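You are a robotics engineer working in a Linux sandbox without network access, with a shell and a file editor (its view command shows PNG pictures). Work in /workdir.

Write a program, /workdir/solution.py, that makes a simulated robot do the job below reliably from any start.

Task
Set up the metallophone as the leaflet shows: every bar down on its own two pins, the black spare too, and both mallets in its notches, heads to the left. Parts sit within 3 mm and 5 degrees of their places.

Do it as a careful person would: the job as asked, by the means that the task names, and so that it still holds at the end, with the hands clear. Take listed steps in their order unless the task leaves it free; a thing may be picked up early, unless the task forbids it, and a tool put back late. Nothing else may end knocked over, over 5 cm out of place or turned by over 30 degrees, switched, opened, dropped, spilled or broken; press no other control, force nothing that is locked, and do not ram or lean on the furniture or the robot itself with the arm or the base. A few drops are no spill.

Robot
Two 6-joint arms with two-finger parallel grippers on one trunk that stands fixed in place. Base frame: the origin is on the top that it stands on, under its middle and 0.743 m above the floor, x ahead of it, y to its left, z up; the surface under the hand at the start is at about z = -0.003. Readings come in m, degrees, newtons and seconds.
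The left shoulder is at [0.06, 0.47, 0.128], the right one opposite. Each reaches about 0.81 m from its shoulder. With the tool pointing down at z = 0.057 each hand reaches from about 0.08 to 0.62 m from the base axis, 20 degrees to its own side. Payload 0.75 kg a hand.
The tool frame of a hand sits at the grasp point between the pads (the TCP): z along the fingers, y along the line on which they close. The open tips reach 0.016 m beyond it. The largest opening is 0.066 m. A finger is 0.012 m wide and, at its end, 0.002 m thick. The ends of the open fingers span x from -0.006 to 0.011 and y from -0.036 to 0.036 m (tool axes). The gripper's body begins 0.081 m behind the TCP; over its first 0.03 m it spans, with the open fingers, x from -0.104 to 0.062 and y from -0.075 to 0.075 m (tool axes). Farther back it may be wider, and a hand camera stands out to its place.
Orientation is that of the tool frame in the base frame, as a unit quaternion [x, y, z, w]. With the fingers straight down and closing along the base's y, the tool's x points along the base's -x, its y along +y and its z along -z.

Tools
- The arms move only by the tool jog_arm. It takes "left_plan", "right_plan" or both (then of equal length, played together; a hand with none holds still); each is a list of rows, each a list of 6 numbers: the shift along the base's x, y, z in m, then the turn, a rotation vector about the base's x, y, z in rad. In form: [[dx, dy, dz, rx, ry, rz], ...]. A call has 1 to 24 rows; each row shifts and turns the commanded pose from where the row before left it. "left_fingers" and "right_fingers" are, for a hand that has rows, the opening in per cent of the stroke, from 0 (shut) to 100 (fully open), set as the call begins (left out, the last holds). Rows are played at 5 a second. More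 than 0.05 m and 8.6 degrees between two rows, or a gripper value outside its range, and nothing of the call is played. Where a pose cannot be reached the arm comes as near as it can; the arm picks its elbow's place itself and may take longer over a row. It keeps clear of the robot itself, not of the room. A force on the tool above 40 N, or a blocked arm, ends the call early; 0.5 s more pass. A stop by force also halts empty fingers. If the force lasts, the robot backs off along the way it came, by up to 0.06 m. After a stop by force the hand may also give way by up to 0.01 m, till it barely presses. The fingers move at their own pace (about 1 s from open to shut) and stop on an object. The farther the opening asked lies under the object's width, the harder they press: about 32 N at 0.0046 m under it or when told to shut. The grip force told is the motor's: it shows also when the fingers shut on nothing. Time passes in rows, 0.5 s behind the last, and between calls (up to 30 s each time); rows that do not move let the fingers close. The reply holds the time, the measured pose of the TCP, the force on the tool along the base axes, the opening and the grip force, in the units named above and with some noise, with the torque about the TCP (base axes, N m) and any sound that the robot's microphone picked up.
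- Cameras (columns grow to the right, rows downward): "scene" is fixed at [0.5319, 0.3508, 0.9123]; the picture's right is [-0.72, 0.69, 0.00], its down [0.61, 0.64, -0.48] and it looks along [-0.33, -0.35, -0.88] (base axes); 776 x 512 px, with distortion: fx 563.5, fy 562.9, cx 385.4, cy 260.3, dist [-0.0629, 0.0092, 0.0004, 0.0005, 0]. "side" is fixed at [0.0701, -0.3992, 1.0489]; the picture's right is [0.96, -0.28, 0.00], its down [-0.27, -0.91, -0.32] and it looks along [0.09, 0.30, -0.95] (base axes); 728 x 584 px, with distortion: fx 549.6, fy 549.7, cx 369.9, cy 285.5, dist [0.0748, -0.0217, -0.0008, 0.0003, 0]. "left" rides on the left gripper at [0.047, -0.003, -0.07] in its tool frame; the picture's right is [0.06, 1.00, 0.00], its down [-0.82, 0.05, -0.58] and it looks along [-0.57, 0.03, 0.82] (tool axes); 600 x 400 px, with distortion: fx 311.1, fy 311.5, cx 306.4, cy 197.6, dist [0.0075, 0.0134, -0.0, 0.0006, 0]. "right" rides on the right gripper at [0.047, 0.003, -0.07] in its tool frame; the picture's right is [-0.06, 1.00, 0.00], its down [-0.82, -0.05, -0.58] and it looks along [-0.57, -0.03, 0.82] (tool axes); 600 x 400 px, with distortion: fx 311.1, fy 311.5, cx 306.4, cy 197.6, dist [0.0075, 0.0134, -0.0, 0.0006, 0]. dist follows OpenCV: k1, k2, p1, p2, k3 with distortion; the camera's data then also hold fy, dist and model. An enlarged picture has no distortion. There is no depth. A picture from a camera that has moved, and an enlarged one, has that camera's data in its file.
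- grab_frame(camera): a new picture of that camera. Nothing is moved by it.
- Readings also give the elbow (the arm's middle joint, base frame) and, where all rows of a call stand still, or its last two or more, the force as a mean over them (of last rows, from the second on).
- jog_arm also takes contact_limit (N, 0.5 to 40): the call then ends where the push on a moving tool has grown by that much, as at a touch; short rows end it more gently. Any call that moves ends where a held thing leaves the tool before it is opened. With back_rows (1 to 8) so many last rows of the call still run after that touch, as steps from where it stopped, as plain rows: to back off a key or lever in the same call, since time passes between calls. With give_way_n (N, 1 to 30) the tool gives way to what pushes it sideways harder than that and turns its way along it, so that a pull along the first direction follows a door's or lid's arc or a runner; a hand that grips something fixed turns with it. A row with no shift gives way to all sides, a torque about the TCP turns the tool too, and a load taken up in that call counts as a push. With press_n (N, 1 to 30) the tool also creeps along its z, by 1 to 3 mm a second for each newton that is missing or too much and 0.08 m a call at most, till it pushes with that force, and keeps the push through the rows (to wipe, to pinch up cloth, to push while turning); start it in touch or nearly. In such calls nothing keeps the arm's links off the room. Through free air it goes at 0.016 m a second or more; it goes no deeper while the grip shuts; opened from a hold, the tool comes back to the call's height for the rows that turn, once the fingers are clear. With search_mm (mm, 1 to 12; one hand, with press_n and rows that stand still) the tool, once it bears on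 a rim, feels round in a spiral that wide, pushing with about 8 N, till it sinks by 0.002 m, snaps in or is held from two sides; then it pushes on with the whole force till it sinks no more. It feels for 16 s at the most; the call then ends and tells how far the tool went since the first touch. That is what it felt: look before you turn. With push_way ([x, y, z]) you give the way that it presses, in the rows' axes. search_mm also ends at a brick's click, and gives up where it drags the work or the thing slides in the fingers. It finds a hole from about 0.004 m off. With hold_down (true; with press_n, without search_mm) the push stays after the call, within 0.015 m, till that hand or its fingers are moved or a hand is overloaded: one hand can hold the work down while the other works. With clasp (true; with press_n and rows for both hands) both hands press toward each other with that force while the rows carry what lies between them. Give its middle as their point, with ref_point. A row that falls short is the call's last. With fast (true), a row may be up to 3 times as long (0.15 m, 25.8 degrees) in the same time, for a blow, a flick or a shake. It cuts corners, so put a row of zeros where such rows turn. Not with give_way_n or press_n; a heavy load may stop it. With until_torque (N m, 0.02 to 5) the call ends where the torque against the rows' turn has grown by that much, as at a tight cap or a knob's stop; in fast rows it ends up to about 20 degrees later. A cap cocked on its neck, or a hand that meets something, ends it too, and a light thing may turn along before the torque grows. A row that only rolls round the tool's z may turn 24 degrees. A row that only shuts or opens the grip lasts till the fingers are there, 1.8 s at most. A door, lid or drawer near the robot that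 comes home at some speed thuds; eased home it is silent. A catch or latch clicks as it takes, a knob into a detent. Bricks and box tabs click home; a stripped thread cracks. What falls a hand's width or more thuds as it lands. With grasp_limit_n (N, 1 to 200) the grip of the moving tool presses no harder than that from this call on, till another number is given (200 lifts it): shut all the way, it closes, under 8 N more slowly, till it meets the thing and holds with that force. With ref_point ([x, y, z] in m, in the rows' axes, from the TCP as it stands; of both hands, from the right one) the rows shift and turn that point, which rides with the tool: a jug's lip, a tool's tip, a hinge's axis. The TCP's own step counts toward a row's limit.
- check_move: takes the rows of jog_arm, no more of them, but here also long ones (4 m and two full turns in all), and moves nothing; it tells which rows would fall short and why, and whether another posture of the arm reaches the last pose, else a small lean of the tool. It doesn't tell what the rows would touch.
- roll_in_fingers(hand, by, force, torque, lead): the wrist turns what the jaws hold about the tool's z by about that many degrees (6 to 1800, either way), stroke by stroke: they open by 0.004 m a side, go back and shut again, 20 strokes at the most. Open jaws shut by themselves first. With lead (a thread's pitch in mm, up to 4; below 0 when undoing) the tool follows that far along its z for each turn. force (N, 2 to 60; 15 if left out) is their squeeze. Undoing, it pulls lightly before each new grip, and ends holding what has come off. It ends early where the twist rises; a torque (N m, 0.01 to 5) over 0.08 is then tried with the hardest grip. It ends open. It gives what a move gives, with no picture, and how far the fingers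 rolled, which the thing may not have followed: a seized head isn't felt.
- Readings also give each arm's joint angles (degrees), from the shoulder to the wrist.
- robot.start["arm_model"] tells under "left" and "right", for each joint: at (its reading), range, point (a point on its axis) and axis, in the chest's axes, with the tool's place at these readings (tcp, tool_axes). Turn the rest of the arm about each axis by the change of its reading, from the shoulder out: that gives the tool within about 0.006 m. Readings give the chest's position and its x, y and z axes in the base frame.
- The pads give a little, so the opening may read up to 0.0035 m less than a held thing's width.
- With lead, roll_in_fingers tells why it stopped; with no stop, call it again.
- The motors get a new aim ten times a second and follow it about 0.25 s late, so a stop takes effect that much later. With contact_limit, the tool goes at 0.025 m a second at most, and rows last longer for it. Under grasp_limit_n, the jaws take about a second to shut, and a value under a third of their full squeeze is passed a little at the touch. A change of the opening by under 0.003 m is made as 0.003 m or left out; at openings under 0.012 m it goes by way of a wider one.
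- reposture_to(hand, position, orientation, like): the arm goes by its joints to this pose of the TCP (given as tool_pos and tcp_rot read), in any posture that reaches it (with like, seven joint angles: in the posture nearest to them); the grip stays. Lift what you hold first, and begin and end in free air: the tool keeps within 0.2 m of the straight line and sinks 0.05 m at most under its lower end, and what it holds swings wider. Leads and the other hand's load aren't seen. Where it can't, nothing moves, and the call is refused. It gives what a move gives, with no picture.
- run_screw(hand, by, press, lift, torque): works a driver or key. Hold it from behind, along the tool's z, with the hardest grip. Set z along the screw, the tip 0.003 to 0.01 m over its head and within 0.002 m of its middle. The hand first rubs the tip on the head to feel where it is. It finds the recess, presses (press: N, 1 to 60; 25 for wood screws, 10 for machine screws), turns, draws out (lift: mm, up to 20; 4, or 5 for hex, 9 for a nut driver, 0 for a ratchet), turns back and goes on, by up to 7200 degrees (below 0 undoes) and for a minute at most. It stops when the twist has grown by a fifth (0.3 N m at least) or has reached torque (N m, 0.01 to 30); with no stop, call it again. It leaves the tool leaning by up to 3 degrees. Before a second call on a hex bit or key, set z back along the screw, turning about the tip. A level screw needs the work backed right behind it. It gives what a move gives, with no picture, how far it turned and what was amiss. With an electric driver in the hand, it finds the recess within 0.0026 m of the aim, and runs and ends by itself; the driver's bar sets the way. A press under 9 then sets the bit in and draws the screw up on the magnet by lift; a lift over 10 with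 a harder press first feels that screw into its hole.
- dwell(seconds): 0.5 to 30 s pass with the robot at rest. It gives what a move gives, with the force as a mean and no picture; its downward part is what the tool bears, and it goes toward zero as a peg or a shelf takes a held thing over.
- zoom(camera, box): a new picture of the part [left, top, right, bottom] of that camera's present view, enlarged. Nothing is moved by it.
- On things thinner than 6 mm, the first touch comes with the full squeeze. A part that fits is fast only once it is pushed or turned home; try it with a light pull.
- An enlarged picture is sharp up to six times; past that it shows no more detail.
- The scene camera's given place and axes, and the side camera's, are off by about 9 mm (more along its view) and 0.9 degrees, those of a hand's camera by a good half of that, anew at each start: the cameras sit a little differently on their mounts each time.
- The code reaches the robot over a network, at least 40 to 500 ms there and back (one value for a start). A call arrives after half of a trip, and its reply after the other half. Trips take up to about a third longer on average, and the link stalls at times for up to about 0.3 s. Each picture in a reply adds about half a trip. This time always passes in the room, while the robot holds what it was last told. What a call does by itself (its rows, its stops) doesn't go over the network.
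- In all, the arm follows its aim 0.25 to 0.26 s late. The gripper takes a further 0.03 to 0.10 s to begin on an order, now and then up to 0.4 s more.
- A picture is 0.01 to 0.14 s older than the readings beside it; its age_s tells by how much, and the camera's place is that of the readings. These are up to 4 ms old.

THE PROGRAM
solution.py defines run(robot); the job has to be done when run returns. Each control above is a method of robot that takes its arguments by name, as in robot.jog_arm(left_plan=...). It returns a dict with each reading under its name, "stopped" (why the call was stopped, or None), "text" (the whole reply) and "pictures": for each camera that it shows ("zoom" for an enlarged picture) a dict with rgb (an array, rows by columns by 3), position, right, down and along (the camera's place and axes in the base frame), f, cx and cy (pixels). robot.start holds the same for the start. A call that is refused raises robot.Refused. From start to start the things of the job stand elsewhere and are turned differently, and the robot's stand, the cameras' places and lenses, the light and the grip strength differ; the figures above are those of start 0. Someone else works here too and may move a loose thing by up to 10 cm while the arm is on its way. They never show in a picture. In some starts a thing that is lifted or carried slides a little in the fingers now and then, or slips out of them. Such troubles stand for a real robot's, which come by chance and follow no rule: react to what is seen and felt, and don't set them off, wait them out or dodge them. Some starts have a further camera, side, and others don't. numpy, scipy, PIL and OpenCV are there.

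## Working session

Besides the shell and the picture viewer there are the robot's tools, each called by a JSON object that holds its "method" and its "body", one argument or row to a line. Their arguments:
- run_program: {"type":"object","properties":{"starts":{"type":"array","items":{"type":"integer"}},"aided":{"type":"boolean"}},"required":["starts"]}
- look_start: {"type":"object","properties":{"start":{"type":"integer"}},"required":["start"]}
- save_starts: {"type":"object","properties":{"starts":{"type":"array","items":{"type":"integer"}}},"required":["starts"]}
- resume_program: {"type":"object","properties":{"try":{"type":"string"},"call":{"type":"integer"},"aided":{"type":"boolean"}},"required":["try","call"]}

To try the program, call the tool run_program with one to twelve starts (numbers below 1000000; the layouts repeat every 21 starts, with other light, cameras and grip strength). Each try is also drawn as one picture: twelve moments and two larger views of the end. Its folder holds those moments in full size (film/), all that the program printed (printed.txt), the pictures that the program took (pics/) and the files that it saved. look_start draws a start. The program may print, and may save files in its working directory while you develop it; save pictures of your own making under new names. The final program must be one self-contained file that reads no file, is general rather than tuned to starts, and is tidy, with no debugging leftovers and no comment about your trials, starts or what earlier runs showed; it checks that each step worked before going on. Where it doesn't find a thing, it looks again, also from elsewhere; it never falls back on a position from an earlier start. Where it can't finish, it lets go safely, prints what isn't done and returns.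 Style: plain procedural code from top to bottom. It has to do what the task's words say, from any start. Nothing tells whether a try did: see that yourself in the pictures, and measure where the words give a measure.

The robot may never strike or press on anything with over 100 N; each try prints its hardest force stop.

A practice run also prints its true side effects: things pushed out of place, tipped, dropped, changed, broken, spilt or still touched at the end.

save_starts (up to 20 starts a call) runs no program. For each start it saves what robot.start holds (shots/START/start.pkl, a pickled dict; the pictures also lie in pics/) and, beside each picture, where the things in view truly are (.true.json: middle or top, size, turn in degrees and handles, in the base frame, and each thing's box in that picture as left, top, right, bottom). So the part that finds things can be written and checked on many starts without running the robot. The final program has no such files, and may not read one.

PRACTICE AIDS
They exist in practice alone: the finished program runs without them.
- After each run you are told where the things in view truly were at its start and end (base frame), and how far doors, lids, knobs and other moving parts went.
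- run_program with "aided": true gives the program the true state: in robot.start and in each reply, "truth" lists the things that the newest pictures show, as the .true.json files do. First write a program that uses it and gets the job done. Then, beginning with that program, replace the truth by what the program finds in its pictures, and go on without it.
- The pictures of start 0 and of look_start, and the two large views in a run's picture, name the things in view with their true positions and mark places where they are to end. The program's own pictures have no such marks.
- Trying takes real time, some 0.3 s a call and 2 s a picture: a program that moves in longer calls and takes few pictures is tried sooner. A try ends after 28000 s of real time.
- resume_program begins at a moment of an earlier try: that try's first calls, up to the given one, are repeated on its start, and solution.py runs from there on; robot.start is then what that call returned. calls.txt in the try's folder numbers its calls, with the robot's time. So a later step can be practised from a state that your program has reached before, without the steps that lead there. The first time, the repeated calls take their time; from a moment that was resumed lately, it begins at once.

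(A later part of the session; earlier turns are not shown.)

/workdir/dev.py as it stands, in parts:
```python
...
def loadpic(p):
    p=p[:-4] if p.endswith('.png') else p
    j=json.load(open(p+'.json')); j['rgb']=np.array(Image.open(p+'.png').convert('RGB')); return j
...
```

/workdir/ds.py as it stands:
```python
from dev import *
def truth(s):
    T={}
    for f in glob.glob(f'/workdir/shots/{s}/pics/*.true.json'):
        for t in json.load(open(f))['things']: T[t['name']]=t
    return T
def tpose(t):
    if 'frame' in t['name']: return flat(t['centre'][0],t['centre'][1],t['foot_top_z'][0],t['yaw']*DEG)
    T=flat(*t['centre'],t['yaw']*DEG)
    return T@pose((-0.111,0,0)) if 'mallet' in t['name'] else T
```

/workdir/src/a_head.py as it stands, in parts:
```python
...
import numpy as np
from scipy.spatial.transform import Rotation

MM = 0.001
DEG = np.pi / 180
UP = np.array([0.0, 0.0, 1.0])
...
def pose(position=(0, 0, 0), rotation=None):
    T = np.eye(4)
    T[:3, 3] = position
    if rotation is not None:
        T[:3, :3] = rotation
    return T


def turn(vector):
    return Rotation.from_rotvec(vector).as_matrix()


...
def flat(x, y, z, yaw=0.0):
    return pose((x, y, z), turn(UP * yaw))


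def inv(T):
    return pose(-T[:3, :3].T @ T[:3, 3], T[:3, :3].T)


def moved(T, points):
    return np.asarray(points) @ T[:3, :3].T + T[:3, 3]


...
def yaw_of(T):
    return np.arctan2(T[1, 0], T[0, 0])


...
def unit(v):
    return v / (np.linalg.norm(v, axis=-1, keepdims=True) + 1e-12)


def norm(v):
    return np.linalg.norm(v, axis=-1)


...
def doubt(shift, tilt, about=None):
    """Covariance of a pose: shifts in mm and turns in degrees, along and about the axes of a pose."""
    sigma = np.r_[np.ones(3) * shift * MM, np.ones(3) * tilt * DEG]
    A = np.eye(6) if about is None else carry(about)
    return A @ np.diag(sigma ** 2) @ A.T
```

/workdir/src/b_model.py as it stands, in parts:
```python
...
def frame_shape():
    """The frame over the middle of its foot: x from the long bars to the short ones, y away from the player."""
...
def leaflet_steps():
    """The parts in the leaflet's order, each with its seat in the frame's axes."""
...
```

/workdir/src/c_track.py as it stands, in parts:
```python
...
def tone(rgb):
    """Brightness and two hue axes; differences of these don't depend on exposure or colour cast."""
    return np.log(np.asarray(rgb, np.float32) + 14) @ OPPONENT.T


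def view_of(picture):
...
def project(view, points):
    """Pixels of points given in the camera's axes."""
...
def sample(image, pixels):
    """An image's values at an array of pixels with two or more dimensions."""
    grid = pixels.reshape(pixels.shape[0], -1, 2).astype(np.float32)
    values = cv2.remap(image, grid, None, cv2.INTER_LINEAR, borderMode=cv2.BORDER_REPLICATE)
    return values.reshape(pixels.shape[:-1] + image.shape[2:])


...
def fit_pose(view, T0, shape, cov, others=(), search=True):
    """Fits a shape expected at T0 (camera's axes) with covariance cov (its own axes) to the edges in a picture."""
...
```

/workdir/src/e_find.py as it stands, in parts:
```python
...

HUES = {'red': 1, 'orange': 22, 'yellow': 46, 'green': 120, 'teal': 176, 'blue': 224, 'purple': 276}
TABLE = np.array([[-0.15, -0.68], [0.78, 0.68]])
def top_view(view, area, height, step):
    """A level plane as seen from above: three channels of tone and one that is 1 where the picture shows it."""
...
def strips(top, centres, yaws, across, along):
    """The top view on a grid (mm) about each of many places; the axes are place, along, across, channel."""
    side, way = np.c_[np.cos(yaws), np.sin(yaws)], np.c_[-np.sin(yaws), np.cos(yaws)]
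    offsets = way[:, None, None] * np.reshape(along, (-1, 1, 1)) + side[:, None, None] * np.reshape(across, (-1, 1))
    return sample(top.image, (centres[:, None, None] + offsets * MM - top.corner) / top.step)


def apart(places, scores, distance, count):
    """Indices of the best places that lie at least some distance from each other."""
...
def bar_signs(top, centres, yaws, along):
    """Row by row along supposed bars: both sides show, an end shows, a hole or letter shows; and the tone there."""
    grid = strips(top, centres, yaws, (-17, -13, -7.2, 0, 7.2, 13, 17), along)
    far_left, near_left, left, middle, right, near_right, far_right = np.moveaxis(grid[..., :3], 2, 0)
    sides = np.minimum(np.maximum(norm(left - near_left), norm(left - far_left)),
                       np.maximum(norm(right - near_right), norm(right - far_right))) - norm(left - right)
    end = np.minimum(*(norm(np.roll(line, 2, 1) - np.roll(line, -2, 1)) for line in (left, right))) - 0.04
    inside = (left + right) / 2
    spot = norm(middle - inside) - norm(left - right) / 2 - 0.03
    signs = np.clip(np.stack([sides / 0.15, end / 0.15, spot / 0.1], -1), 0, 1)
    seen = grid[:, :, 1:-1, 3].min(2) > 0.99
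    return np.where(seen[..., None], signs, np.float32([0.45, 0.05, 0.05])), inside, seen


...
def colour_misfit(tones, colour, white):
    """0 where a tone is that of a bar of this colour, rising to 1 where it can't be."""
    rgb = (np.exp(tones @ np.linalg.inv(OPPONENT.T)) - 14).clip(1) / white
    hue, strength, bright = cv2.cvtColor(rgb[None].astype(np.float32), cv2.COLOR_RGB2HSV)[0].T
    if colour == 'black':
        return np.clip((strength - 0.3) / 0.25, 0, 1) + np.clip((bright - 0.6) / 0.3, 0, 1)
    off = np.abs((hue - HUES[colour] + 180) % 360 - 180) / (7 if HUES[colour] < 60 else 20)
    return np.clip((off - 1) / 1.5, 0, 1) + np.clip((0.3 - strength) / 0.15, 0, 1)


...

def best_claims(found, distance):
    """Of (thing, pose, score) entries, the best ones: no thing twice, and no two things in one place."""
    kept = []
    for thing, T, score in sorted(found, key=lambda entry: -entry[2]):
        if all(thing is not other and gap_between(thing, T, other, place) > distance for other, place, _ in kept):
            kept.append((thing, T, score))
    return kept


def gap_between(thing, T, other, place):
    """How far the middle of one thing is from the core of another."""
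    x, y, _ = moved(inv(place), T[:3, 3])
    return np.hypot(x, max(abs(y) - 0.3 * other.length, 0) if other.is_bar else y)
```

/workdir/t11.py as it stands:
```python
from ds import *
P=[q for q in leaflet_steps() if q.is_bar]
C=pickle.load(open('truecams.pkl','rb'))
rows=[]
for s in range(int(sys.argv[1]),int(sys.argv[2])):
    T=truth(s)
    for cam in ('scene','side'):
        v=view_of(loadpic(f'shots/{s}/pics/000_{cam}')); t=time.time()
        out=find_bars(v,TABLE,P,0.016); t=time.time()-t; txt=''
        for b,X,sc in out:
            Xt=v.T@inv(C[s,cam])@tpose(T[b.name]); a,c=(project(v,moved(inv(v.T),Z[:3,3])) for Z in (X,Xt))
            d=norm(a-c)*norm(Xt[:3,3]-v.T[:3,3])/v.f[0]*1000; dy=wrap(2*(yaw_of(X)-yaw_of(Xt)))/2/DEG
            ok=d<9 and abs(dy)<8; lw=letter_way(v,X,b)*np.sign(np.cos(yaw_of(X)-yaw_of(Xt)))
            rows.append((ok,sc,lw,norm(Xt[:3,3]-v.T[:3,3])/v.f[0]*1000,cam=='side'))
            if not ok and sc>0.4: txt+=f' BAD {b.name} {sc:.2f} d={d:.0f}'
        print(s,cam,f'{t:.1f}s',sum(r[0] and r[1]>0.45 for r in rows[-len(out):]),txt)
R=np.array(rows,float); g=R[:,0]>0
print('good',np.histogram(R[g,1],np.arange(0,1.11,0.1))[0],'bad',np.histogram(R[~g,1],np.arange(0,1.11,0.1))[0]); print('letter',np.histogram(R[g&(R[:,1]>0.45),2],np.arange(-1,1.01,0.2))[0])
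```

```bash
cd /workdir; python3 - <<'EOF'
s=open('src/e_find.py').read()
s=s.replace("HUES = {'red': 1, 'orange': 22, 'yellow': 46, 'green': 120, 'teal': 176, 'blue': 224, 'purple': 276}","HUES = {'red': 3, 'orange': 24, 'yellow': 47, 'green': 120, 'teal': 183, 'blue': 224, 'purple': 268}")
s=s.replace("""    end = np.minimum(*(norm(np.roll(line, 2, 1) - np.roll(line, -2, 1)) for line in (left, right))) - 0.04
""","""    end = np.minimum(*(norm(np.roll(line, 2, 1) - np.roll(line, -2, 1)) for line in (left, right))) - 0.04
    peak = (end.clip(0) / cv2.dilate(end.clip(0.01), np.ones((1, 7), np.uint8))) ** 2
""")
s=s.replace("""    signs = np.clip(np.stack([sides / 0.15, end / 0.15, spot / 0.1], -1), 0, 1)
""","""    signs = np.stack([np.clip(sides / 0.15, 0, 1), np.clip(end / 0.15, 0, 1) * peak, np.clip(spot / 0.1, 0, 1)], -1)
""")
s=s.replace("""    return np.clip((off - 1) / 1.5, 0, 1) + np.clip""","""    return np.clip(0.08 * off ** 2, 0, 1) + np.clip""").replace("(7 if HUES[colour] < 60 else 20)","(7 if HUES[colour] < 60 else 13)")
a=s.index("def best_claims"); b=s.index("def gap_between")
s=s[:a]+'''def best_claims(found, distance):
    """Of (thing, pose, score) entries, the best choice that has no thing twice and no two things in one place."""
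    places, things, claims = [], [], {}
    for thing, T, score in sorted(found, key=lambda entry: -entry[2]):
        if score > 0.3:
            near = [k for k, (other, place) in enumerate(places) if gap_between(T, other, place) < distance]
            places += [] if near else [(thing, T)]
            things += [] if thing.name in things else [thing.name]
            claims.setdefault((near[0] if near else len(places) - 1, things.index(thing.name)), (thing, T, score))
    worth = np.zeros((len(places), len(things)))
    for key, (_, _, score) in claims.items():
        worth[key] = score - 0.3
    return [claims[key] for key in zip(*linear_sum_assignment(-worth)) if key in claims]


'''+s[b:].replace("gap_between(thing, T, other, place)","gap_between(T, other, place)").replace("How far the middle of one thing is from the core of another.","How far a pose is from the core of a thing that lies at some place.")
open('src/e_find.py','w').write(s)
s=open('src/a_head.py').read()
s=s.replace("from scipy.spatial","from scipy.optimize import linear_sum_assignment\nfrom scipy.spatial")
open('src/a_head.py','w').write(s)
EOF
python3 t11.py 0 21 | grep -v 's [0-9]* $'
```

```text
0 scene 0.9s 10  BAD short blue bar 0.46 d=55 BAD short yellow bar 0.44 d=763 BAD long orange bar 0.42 d=294
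2 scene 0.7s 12  BAD short blue bar 0.48 d=5
3 scene 0.7s 10  BAD short orange bar 0.58 d=300 BAD short yellow bar 0.47 d=544 BAD long yellow bar 0.43 d=283
3 side 0.8s 12  BAD long orange bar 0.42 d=330
4 side 0.8s 9  BAD short yellow bar 0.62 d=589 BAD long orange bar 0.58 d=429
5 side 0.9s 11  BAD short orange bar 0.47 d=111
6 side 0.9s 10  BAD long orange bar 0.40 d=647 BAD short blue bar 0.41 d=85
10 scene 0.8s 9  BAD short green bar 0.52 d=38 BAD short teal bar 0.50 d=55
10 side 0.9s 9  BAD short yellow bar 0.45 d=756 BAD short blue bar 0.45 d=52
11 scene 0.8s 13  BAD short orange bar 0.43 d=348
13 side 0.7s 9  BAD long orange bar 0.47 d=652
15 side 0.8s 10  BAD short orange bar 0.55 d=240 BAD spare black bar 0.49 d=658
16 scene 0.8s 11  BAD short orange bar 0.53 d=605 BAD long orange bar 0.43 d=69
17 scene 0.7s 12  BAD short blue bar 0.61 d=68 BAD long blue bar 0.48 d=52
17 side 0.7s 13  BAD short blue bar 0.58 d=4
18 scene 0.7s 11  BAD spare black bar 0.54 d=368
19 scene 0.7s 8  BAD long orange bar 0.59 d=702 BAD short orange bar 0.53 d=444 BAD spare black bar 0.48 d=288
19 side 0.7s 10  BAD long orange bar 0.72 d=738 BAD short yellow bar 0.59 d=721 BAD long yellow bar 0.48 d=899
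good [  0   0   0   1   5  32  47  68 161 183   8] bad [ 0  0  0  7 20 10  2  1  0  0  0]
letter [  0   0   2  10  18  21  53  96 239  64]
```

```bash
cd /workdir; cat >> src/e_find.py <<'EOF'


def find_mallets(view, area, mallets, height):
    """Where mallets seem to lie, each a blue ball with a stick on it: a list of (mallet, pose, score)."""
    top = top_view(view, area, height, 1.25 * MM)
    blue = np.clip(top.image[..., :3] @ np.float32([0, -0.25, -1]), -0.15, 0.3) * top.image[..., 3]
    blob = cv2.GaussianBlur(blue, (0, 0), 5) - cv2.GaussianBlur(blue, (0, 0), 10)
    peaks = np.argwhere((blob == cv2.dilate(blob, np.ones((11, 11), np.uint8))) & (blob > 0.05))
    found, yaws = [], np.arange(0, 360, 0.75) * DEG
    for row, column in peaks[np.argsort(-blob[tuple(peaks.T)])[:14]]:
        centre = np.array([column, row]) * top.step + top.corner
        rings = strips(top, np.tile(centre, (32, 1)), yaws[::15], [0], [3, 7, 19, 24])[:, :, 0, :3]
        rings = np.clip(rings @ np.float32([0, -0.25, -1]) / 0.15, 0, 1)
        if rings[:, :2].mean() < 0.85 or rings[:, 2:].mean() > 0.3:
            continue
        grid = strips(top, np.tile(centre, (len(yaws), 1)), yaws, np.arange(-10, 10.1, 2), np.arange(22, 225, 7))
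        line = grid[:, :, 3:8, :3]
        one, two = line - grid[:, :, 0:5, :3], line - grid[:, :, 6:11, :3]
        ridge = np.clip(np.sqrt(np.sum(one * two, -1).clip(0)) / 0.08, 0, 1)
        ridge *= norm(line[..., 1:] - np.median(line[..., 1:], 1, keepdims=True)) < 0.15
        merit = np.where(grid[:, :, 3:8, 3] > 0.99, ridge, 0.35).mean(1)
        k, shift = np.unravel_index(merit.argmax(), merit.shape)
        T = flat(*centre, height, yaws[k] + np.pi / 2) @ pose((0, (2 - shift) * 2 * MM, 0))
        found += [(mallet, T, merit[k, shift] + 0.01 * norm(T[:2, 3] - centre)) for mallet in mallets]
    return best_claims(found, 0.012)


def find_frame(view, area, shape):
    """The frame's pose and the fit that backs it, or None."""
    step, size, redness = 2.5 * MM, 180, np.float32([-0.15, 1, -0.4])
    top = top_view(view, np.add(area, [[-size / 2 * step], [size / 2 * step]]), FELT * MM, step)

    def detail(image):
        return np.clip(cv2.GaussianBlur(image, (0, 0), 1) - cv2.GaussianBlur(image, (0, 0), 4), -0.1, 0.1)

    drawn = np.full((size, size), tone(COLOURS['wood']) @ redness, np.float32)
    for s in sorted((s for s in shape if s.kind == 'box'), key=lambda s: s.c[2]):
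        corners = (s.c + np.array([(1, 1, 1), (1, -1, 1), (-1, -1, 1), (-1, 1, 1)]) @ s.A.T)[:, :2] / step + size / 2
        cv2.fillConvexPoly(drawn, np.int32(corners * 16), float(tone(COLOURS[s.colour]) @ redness), shift=4)
    seen = cv2.erode(top.image[..., 3], np.ones((5, 5), np.uint8))
    image, drawn, places, scores = detail(top.image[..., :3] @ redness) * seen, detail(drawn), [], []
    for yaw in np.arange(0, 360, 2.5):
        pattern = cv2.warpAffine(drawn, cv2.getRotationMatrix2D((size / 2, size / 2), -yaw, 1), (size, size))
        _, score, _, at = cv2.minMaxLoc(cv2.matchTemplate(image, pattern, cv2.TM_CCORR))
        places.append([*(np.add(at, size / 2) * step + top.corner), 0.1 * np.cos(yaw * DEG), 0.1 * np.sin(yaw * DEG)])
        scores.append(score)
    places, fits = np.array(places), []
    for x, y, cos, sin in places[apart(places, np.array(scores), 0.012, 4)]:
        T = flat(x, y, 0, np.arctan2(sin, cos))
        fits.append(fit_pose(view, inv(view.T) @ T, shape, doubt([9, 3, 5], [1.5, 1.5, 1.2], pose((0, 0.027, 0.04)))))
    fit = max(fits, key=lambda fit: fit.support * fit.count)
    return fit if fit.support > 0.5 and fit.count > 40 else None
EOF
cat > t13.py <<'EOF'
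from ds import *
P=[q for q in leaflet_steps() if not q.is_bar]
C=pickle.load(open('truecams.pkl','rb'))
for s in range(int(sys.argv[1]),int(sys.argv[2])):
    T=truth(s); txt=''
    for cam in ('scene','side'):
        v=view_of(loadpic(f'shots/{s}/pics/000_{cam}')); v.T=C[s,cam]; t=time.time()
        out=find_mallets(v,TABLE,P,0.02); t1=time.time()-t
        txt+=f' | {cam} {t1:.1f}s'
        for b,X,sc in out:
            d=inv(tpose(T['ball mallet']))@X; txt+=f' ({d[0,3]*1e3:.0f},{d[1,3]*1e3:.0f},{yaw_of(d)/DEG:.0f}) {sc:.2f}'
        t=time.time(); f=find_frame(v,TABLE,frame_shape()); txt+=f' F {time.time()-t:.1f}s'
        if f:
            d=inv(tpose(T['metallophone frame']))@v.T@f.T; txt+=f' ({d[0,3]*1e3:.0f},{d[1,3]*1e3:.0f},{yaw_of(d)/DEG:.0f}) {f.support:.2f} {f.count:.0f}'
    print(s,txt)
EOF
python3 t13.py 0 21
```

```text
0  | scene 0.3s (-1,32,1) 0.99 (-1,-3,0) 0.98 F 1.3s (0,-1,1) 0.62 179 | side 0.2s (-148,-394,96) 0.64 (421,-77,-128) 0.52 F 1.3s
1  | scene 0.3s (-7,-6,1) 0.95 (-6,34,-1) 0.72 F 1.3s | side 0.2s (-337,-156,-99) 0.66 (-264,-151,92) 0.58 F 1.3s (-4,2,-0) 0.69 174
2  | scene 0.2s (-2,-1,-1) 0.72 (380,-241,-172) 0.39 F 1.3s | side 0.3s (-0,-1,0) 1.00 (-0,35,-1) 1.00 F 1.3s (-1,0,-0) 0.69 182
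3  | scene 0.2s (-0,29,-2) 0.67 (-163,-139,105) 0.40 F 1.3s (-4,3,-0) 0.73 185 | side 0.2s (0,33,-0) 0.72 (1,-5,1) 0.69 F 1.2s (-1,2,-0) 0.74 199
4  | scene 0.3s (-4,-1,0) 0.99 (-4,35,0) 0.98 F 1.4s (1,-1,-0) 0.73 187 | side 0.3s (-0,36,-1) 0.86 (-0,0,-1) 0.86 F 1.4s (0,1,-0) 0.76 214
5  | scene 0.2s (-224,-291,68) 0.62 (-341,-245,-92) 0.56 F 1.3s | side 0.2s (-134,-39,-21) 0.59 (-1,32,2) 0.52 F 1.3s (-0,-1,-0) 0.88 278
6  | scene 0.2s (-3,-4,-0) 0.99 (-2,29,-3) 0.76 F 1.3s (-2,-2,0) 0.88 241 | side 0.3s (1,-1,-1) 1.00 (0,34,-0) 0.97 F 1.3s (0,-1,-0) 0.82 228
7  | scene 0.2s (-2,-4,-0) 0.99 (-3,27,-2) 0.80 F 1.3s (-4,-2,-0) 0.83 208 | side 0.2s (-64,-324,22) 0.62 (-178,-372,-131) 0.53 F 1.3s (0,-3,-1) 0.70 197
8  | scene 0.3s (149,288,89) 0.98 (199,126,177) 0.87 F 1.5s (0,1,0) 0.52 159 | side 0.2s (-1,37,-1) 0.86 (-0,-1,2) 0.64 F 1.3s (-0,-1,0) 0.88 280
9  | scene 0.2s (-7,-4,0) 0.98 (-3,32,0) 0.76 F 1.3s (-0,3,-0) 0.91 332 | side 0.2s (0,36,-1) 0.95 (1,-2,1) 0.63 F 1.2s (-1,-1,-0) 0.69 198
10  | scene 0.2s (169,260,79) 0.86 (426,-116,174) 0.50 F 1.2s (-1,-1,-0) 0.82 190 | side 0.2s (-1,35,0) 0.98 (-0,-1,-1) 0.86 F 1.2s (-0,0,-0) 0.79 235
11  | scene 0.2s (3,-6,0) 1.00 (1,31,-2) 0.71 F 1.1s (2,-2,-0) 0.85 192 | side 0.2s (1,-3,-0) 1.00 (0,31,0) 1.00 F 1.2s (0,-2,0) 0.83 236
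12  | scene 0.2s (0,2,-1) 0.97 (0,33,-1) 0.78 F 1.2s (-1,-0,-0) 0.90 264 | side 0.2s (-190,-173,2) 0.62 (-1,0,-0) 0.59 F 1.2s (-0,-0,-1) 0.76 212
13  | scene 0.2s (-4,-2,-1) 0.96 (-2,29,-2) 0.62 F 1.2s (-1,-0,-0) 0.89 267 | side 0.2s (353,-101,177) 0.69 (-0,32,1) 0.59 F 1.2s (-1,-1,-0) 0.81 237
14  | scene 0.2s (-5,-6,-0) 1.00 (-4,27,-3) 0.79 F 1.2s (-3,-2,-0) 0.86 264 | side 0.2s (0,35,-0) 0.77 (-0,-2,-0) 0.69 F 1.2s (0,0,-0) 0.55 129
15  | scene 0.2s (3,-5,43) 0.71 (380,-29,-2) 0.54 F 1.4s | side 0.2s (-0,35,0) 0.62 (1,-2,1) 0.54 F 1.3s (-1,1,-0) 0.82 220
16  | scene 0.2s (-234,-148,-35) 0.83 (-269,-150,-36) 0.70 F 1.2s (-3,-1,0) 0.77 206 | side 0.2s (0,0,-1) 1.00 (0,34,0) 1.00 F 1.2s (-1,-2,0) 0.82 206
17  | scene 0.2s (282,-204,177) 0.76 (-240,-162,-126) 0.59 F 1.2s (-1,0,0) 0.70 186 | side 0.2s (-0,1,-1) 1.00 (-0,35,0) 1.00 F 1.2s (0,-1,0) 0.84 245
18  | scene 0.3s (-5,-1,-1) 0.98 (-206,-286,-7) 0.72 F 1.2s (-3,-2,-0) 0.81 230 | side 0.2s (-0,-2,-0) 0.82 (0,36,-1) 0.72 F 1.2s (0,-0,-0) 0.55 128
19  | scene 0.2s (-7,-4,-1) 1.00 (-6,26,-2) 0.81 F 1.2s (-2,-1,0) 0.81 211 | side 0.2s (-381,-243,-97) 1.00 (-268,-273,76) 0.62 F 1.2s (1,-1,-0) 0.69 178
20  | scene 0.2s (-1,-3,-1) 1.00 (-2,27,-2) 0.78 F 1.2s (-3,-3,0) 0.86 220 | side 0.2s (1,-2,-0) 1.00 (0,33,-0) 1.00 F 1.2s (-0,-2,-0) 0.84 221
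```

```bash
cd /workdir; python3 - <<'EOF'
s=open('src/e_find.py').read()
a=s.index("def find_mallets"); b=s.index("def find_frame")
s=s[:a]+'''def find_mallets(view, area, mallets, height):
    """Where mallets seem to lie, each a blue ball with a stick on it: a list of (mallet, pose, score)."""
    top, blueness = top_view(view, area, height, 1.25 * MM), np.float32([0, -0.25, -1])
    blue = np.clip(top.image[..., :3] @ blueness, -0.15, 0.3) * top.image[..., 3]
    blob = cv2.GaussianBlur(blue, (0, 0), 5) - cv2.GaussianBlur(blue, (0, 0), 10)
    peaks = np.argwhere((blob == cv2.dilate(blob, np.ones((11, 11), np.uint8))) & (blob > 0.05))
    found, yaws = [], np.arange(0, 360, 0.75) * DEG
    circle = np.c_[np.cos(yaws), np.sin(yaws), 0 * yaws][::12]
    for row, column in peaks[np.argsort(-blob[tuple(peaks.T)])[:16]]:
        centre = np.array([column, row]) * top.step + top.corner
        head = moved(inv(view.T), [*centre, height])
        facing = circle @ turn(np.cross(UP, unit(head))).T
        rings = sample(view.tone, project(view, head + np.reshape([3, 7, 15, 19], (4, 1, 1)) * MM * facing))
        rings = np.clip(rings @ blueness / 0.15, 0, 1).mean(1)
        roundness = rings[:2].mean() - rings[2:].mean()
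        if roundness < 0.6:
            continue
        grid = strips(top, np.tile(centre, (len(yaws), 1)), yaws, np.arange(-10, 10.1, 2), np.arange(22, 225, 7))
        line = grid[:, :, 3:8, :3]
        one, two = line - grid[:, :, 0:5, :3], line - grid[:, :, 6:11, :3]
        ridge = np.clip(np.sqrt(np.sum(one * two, -1).clip(0)) / 0.08, 0, 1)
        ridge *= (norm(line - np.median(line, 1, keepdims=True)) < 0.2) & (line[..., 2] > 0.15)
        ridge *= line[..., 0] > np.percentile(view.tone[::4, ::4, 0], 90) - 0.35
        merit = np.where(grid[:, :, 3:8, 3] > 0.99, ridge, 0.35).mean(1)
        k, shift = np.unravel_index(merit.argmax(), merit.shape)
        T = flat(*centre, height, yaws[k] + np.pi / 2) @ pose((0, (2 - shift) * MM, 0))
        found += [(mallet, T, merit[k, shift] * min(1, roundness + 0.1)) for mallet in mallets]
    return best_claims(found, 0.012)


'''+s[b:]
open('src/e_find.py','w').write(s)
s=open('t13.py').read()
s=s[:s.index("        t=time.time(); f=find_frame")]+"    print(s,txt)\n"
open('t14.py','w').write(s)
EOF
python3 t14.py 0 21
```

```text
0  | scene 0.3s (-1,33,0) 0.88 (-1,-4,0) 0.76 | side 0.3s (28,194,87) 0.38 (425,-80,-126) 0.34
1  | scene 0.3s (-7,-5,1) 0.95 (-6,33,1) 0.66 | side 0.3s (-358,-110,92) 0.50 (-287,-108,93) 0.49
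2  | scene 0.3s (-2,-1,-1) 0.66 (-226,-129,92) 0.37 | side 0.3s (-0,35,-1) 1.00 (-0,-1,-1) 0.99
3  | scene 0.3s | side 0.3s (0,33,-0) 0.72 (1,-4,1) 0.69
4  | scene 0.3s (-4,-0,0) 0.99 (-4,36,0) 0.98 | side 0.3s (-0,35,-1) 0.86 (-0,-1,-1) 0.83
5  | scene 0.3s (0,212,91) 0.46 (-229,-241,69) 0.35 | side 0.3s (-135,-42,-21) 0.49 (1,34,-108) 0.41
6  | scene 0.3s (-3,-5,-0) 0.99 (-2,32,0) 0.40 | side 0.3s (1,-2,-1) 1.00 (0,34,-0) 0.97
7  | scene 0.3s (-2,-5,-0) 0.99 (-2,29,-0) 0.51 | side 0.3s (-102,-294,112) 0.40 (-172,-322,110) 0.37
8  | scene 0.3s (380,-154,-179) 0.31 | side 0.3s (-1,37,0) 0.86 (334,-173,179) 0.39
9  | scene 0.2s (-7,-5,0) 0.98 (-3,33,0) 0.76 | side 0.3s (0,35,-1) 0.95 (51,204,97) 0.70
10  | scene 0.3s (-173,-170,0) 0.40 (-150,-212,-6) 0.33 | side 0.3s (-1,35,0) 0.98 (-0,-1,-1) 0.86
11  | scene 0.3s (3,-6,0) 1.00 (1,32,-3) 0.60 | side 0.3s (1,-4,-0) 1.00 (0,31,0) 1.00
12  | scene 0.3s (0,1,-1) 0.97 (-211,53,1) 0.40 | side 0.3s (-1,0,-0) 0.59 (-1,35,1) 0.41
13  | scene 0.3s (-4,-4,0) 0.76 | side 0.3s (-0,-1,-2) 0.52 (-0,35,-2) 0.52
14  | scene 0.3s (-5,-7,-0) 1.00 (-314,-168,98) 0.38 | side 0.3s (0,35,-0) 0.62 (-0,-2,-0) 0.48
15  | scene 0.3s (-316,-155,100) 0.45 (-243,-140,102) 0.34 | side 0.3s (-0,35,0) 0.62 (-207,-180,6) 0.45
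16  | scene 0.3s | side 0.3s (0,34,0) 1.00 (0,-1,-1) 1.00
17  | scene 0.2s (-316,-148,78) 0.46 (-242,-162,80) 0.39 | side 0.2s (-0,35,0) 1.00 (-0,-0,-1) 1.00
18  | scene 0.3s (-5,-3,-0) 0.90 (317,-2,-179) 0.49 | side 0.3s (-0,0,-1) 0.76 (0,36,-1) 0.55
19  | scene 0.3s (-7,-5,-1) 1.00 (-6,30,-0) 0.55 | side 0.2s (-276,-225,76) 0.44 (-347,-206,75) 0.41
20  | scene 0.3s (-1,-5,-1) 1.00 (-2,29,-10) 0.44 | side 0.3s (0,33,-0) 1.00 (1,-3,-0) 1.00
```

```bash
cd /workdir && ls && wc -l src/*.py && cat src/a_head.py src/b_model.py
```

```text
ba.py
camfix18.npy
dev.py
ds.py
err12.pkl
exp1.py
explib.py
m0.png
m1.png
mont.py
old
pics
runs
shots
solution.py
src
start0
t1.py
t10.py
t11.py
t12.py
t13.py
t14.py
t2.py
t3.py
t4.py
t5.py
t6.py
t7.py
t8.py
t9.py
tab.py
tri.py
truecams.pkl
   85 src/a_head.py
  101 src/b_model.py
  237 src/c_track.py
   50 src/d_arm.py
  217 src/e_find.py
  690 total
"""Sets up the metallophone: the spare bar, the bars from long to short, then the two mallets."""
from types import SimpleNamespace

import cv2
import numpy as np
from scipy.optimize import linear_sum_assignment
from scipy.spatial.transform import Rotation

MM = 0.001
DEG = np.pi / 180
UP = np.array([0.0, 0.0, 1.0])


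# ---------------------------------------------------------------- poses

def pose(position=(0, 0, 0), rotation=None):
    T = np.eye(4)
    T[:3, 3] = position
    if rotation is not None:
        T[:3, :3] = rotation
    return T


def turn(vector):
    return Rotation.from_rotvec(vector).as_matrix()


def turn_of(R):
    return Rotation.from_matrix(R[:3, :3]).as_rotvec()


def flat(x, y, z, yaw=0.0):
    return pose((x, y, z), turn(UP * yaw))


def inv(T):
    return pose(-T[:3, :3].T @ T[:3, 3], T[:3, :3].T)


def moved(T, points):
    return np.asarray(points) @ T[:3, :3].T + T[:3, 3]


def shifted(T, shift):
    return pose(T[:3, 3] + shift, T[:3, :3])


def yaw_of(T):
    return np.arctan2(T[1, 0], T[0, 0])


def wrap(angle):
    return (angle + np.pi) % (2 * np.pi) - np.pi


def unit(v):
    return v / (np.linalg.norm(v, axis=-1, keepdims=True) + 1e-12)


def norm(v):
    return np.linalg.norm(v, axis=-1)


def twist(d):
    """The pose change for six numbers: a shift and a rotation vector."""
    return pose(d[:3], turn(d[3:]))


def twist_of(T):
    return np.r_[T[:3, 3], turn_of(T)]


def carry(T):
    """The matrix that takes a twist given in the axes of T to the axes that T is given in."""
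    A = np.zeros((6, 6))
    A[:3, :3] = A[3:, 3:] = T[:3, :3]
    A[:3, 3:] = np.cross(T[:3, 3], T[:3, :3].T).T
    return A


def doubt(shift, tilt, about=None):
    """Covariance of a pose: shifts in mm and turns in degrees, along and about the axes of a pose."""
    sigma = np.r_[np.ones(3) * shift * MM, np.ones(3) * tilt * DEG]
    A = np.eye(6) if about is None else carry(about)
    return A @ np.diag(sigma ** 2) @ A.T


# ---------------------------------------------------------------- shapes of the things (sizes in mm)

COLOURS = {'red': (175, 35, 38), 'orange': (215, 105, 35), 'yellow': (205, 165, 35), 'green': (45, 125, 50),
           'teal': (35, 135, 135), 'blue': (35, 65, 150), 'purple': (95, 45, 135), 'black': (38, 38, 38),
           'wood': (165, 120, 75), 'felt': (95, 35, 36), 'pin': (24, 24, 24), 'table': (195, 185, 160),
           'shade': (105, 80, 55), 'ball': (30, 70, 150), 'stick': (205, 160, 105)}
SCALE = list(zip(['red', 'orange', 'yellow', 'green', 'teal', 'blue', 'purple'], 'CDEFGAB'))
PITCH, LONGEST, SHORTER, BAR_LINE = 27.0, 172.0, 6.5, 27.0
BAR_WIDTH, BAR_THICK, HOLE, NODE = 20.0, 5.0, 2.7, 0.276
BOARD, FELT, PIN_HEIGHT = 10.0, 42.7, 15.0
SPARE_SEAT, SPARE_LENGTH = (112.0, 104.0, 22.6), 114.0
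NOTCH_BLOCKS, NOTCH_LINE, NOTCH_APART, NOTCH_FLOOR = (-75.0, 85.0), -88.4, 15.7, 24.0
HEAD, STICK, STICK_END, HEAD_SEAT = 10.9, 3.5, 233.0, -110.0
FINGER = np.array([(13.5, 14.4, -13.4), (7.4, 1.9, 16.1), (7.4, 0.2, 16.1), (-2.3, 0.05, 15.8), (-15.8, 3.8, -21.4)]) * MM


def solid(kind, centre, half, colour, trust=1.0, slant=0.0, taper=1.0):
    """A box, an upright rod, a lying stick, a ball or a hole; trust is the weight of its edges in a fit."""
    A = np.diag(np.asarray(half, float) * MM)
    A[1, 0] = slant * A[0, 0]
    if kind == 'stick':
        kind, A = 'rod', A[:, [1, 2, 0]]
    return SimpleNamespace(kind=kind, c=np.asarray(centre, float) * MM, A=A, colour=colour, trust=trust, taper=taper)


def block(x, y, half_x, half_y, foot, top, colour, trust, slant=0.0):
    return solid('box', (x, y, (foot + top) / 2), (half_x, half_y, (top - foot) / 2), colour, trust, slant)


def placed(shape, T):
    return [SimpleNamespace(**{**vars(s), 'c': moved(T, s.c), 'A': T[:3, :3] @ s.A}) for s in shape]


def bar_shape(colour, length):
    """A bar about its middle: x across it, y along it and toward the top of its letter."""
    holes = [solid('hole', (0, side * NODE * length, BAR_THICK / 2), (HOLE, HOLE, BAR_THICK), colour) for side in (-1, 1)]
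    return [solid('box', (0, 0, 0), (BAR_WIDTH / 2, length / 2, BAR_THICK / 2), colour)] + holes


def mallet_shape():
    """A mallet about the middle of its head, the stick along x."""
    return [solid('ball', (0, 0, 0), (HEAD, HEAD, HEAD), 'ball', 2.0),
            solid('stick', ((STICK_END + HEAD) / 2, 0, 0), ((STICK_END - HEAD) / 2, STICK, STICK), 'stick', 0.5)]


def pin_shape(x, y, foot):
    return [solid('rod', (x, y, foot + 5.75), (1.7, 1.7, 5.75), 'pin'),
            solid('rod', (x, y, foot + PIN_HEIGHT - 1.75), (1.7, 1.7, 1.75), 'pin', taper=0.47)]


def frame_shape():
    """The frame over the middle of its foot: x from the long bars to the short ones, y away from the player."""
    parts = [block(0, 0, 189.7, 117.7, 0, BOARD, 'wood', 0.4)]
    for side in (-1, 1):
        y, slant = BAR_LINE + side * NODE * (LONGEST - 6 * SHORTER), -side * NODE * SHORTER / PITCH
        parts += [block(0, y, 180, 6, BOARD, FELT - 2.7, 'wood', 0, slant),
                  block(0, y, 180, 4.85, FELT - 2.7, FELT, 'felt', 1, slant),
                  block(side * 176, BAR_LINE, 5, 36.7 - side * 11.7, BOARD, 38, 'wood', 0)]
        for x in PITCH * np.arange(-6, 7):
            parts += pin_shape(x, y + slant * x, FELT)
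        x, y, top = np.add(SPARE_SEAT, (side * NODE * SPARE_LENGTH, 0, 0))
        parts += [block(x, y, 5.7, 9.7, BOARD, top, 'felt', 0.7)] + pin_shape(x, y, top)
    for x in NOTCH_BLOCKS:
        parts.append(block(x, NOTCH_LINE, 4.85, 28.25, BOARD, NOTCH_FLOOR, 'wood', 0.5))
        for y, half in ((0, 11.25), (-24.2, 4.05), (24.2, 4.05)):
            parts.append(block(x, NOTCH_LINE + y, 4.85, half, NOTCH_FLOOR, 31.3, 'wood', 0.5))
    return parts


def finger_outline(width):
    """The edges by which the hand's camera sees the two fingers, in the tool's axes."""
    parts = []
    for side in (-1, 1):
        points = (FINGER + (0, width / 2, 0)) * (1, side, 1)
        for a, b, out in zip(points, points[1:], ((1, 0, 1), (1, 0, 1), (0, -side, 0), (0, -side, 0))):
            A = np.array([out, np.cross(out, b - a), (b - a) / 2]).T
            parts.append(SimpleNamespace(kind='line', c=(a + b) / 2, A=A, colour='pin', trust=1.0, taper=1.0))
    return parts


def make_bar(name, colour, letter, length, seat, yaw):
    seat = flat(*np.add(seat, (0, 0, BAR_THICK / 2)) * MM, yaw)
    return SimpleNamespace(name=name, is_bar=True, colour=colour, letter=letter, length=length * MM, seat=seat,
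                           shape=bar_shape(colour, length), T=None, score=0.0, done=False)


def make_mallet(name, side):
    seat = flat(*np.array((HEAD_SEAT, NOTCH_LINE + side * NOTCH_APART, NOTCH_FLOOR + STICK)) * MM)
    return SimpleNamespace(name=name, is_bar=False, seat=seat, shape=mallet_shape(), T=None, score=0.0, done=False)


def leaflet_steps():
    """The parts in the leaflet's order, each with its seat in the frame's axes."""
    parts = [make_bar('spare black bar', 'black', 'F#', SPARE_LENGTH, SPARE_SEAT, -np.pi / 2)]
    for k in range(13):
        colour, letter = SCALE[k % 7]
        name = ('long ' if k < 7 else 'short ') + colour + ' bar'
        parts.append(make_bar(name, colour, letter, LONGEST - k * SHORTER, ((k - 6) * PITCH, BAR_LINE, FELT), 0.0))
    return parts + [make_mallet('first mallet', 1), make_mallet('second mallet', -1)]
```

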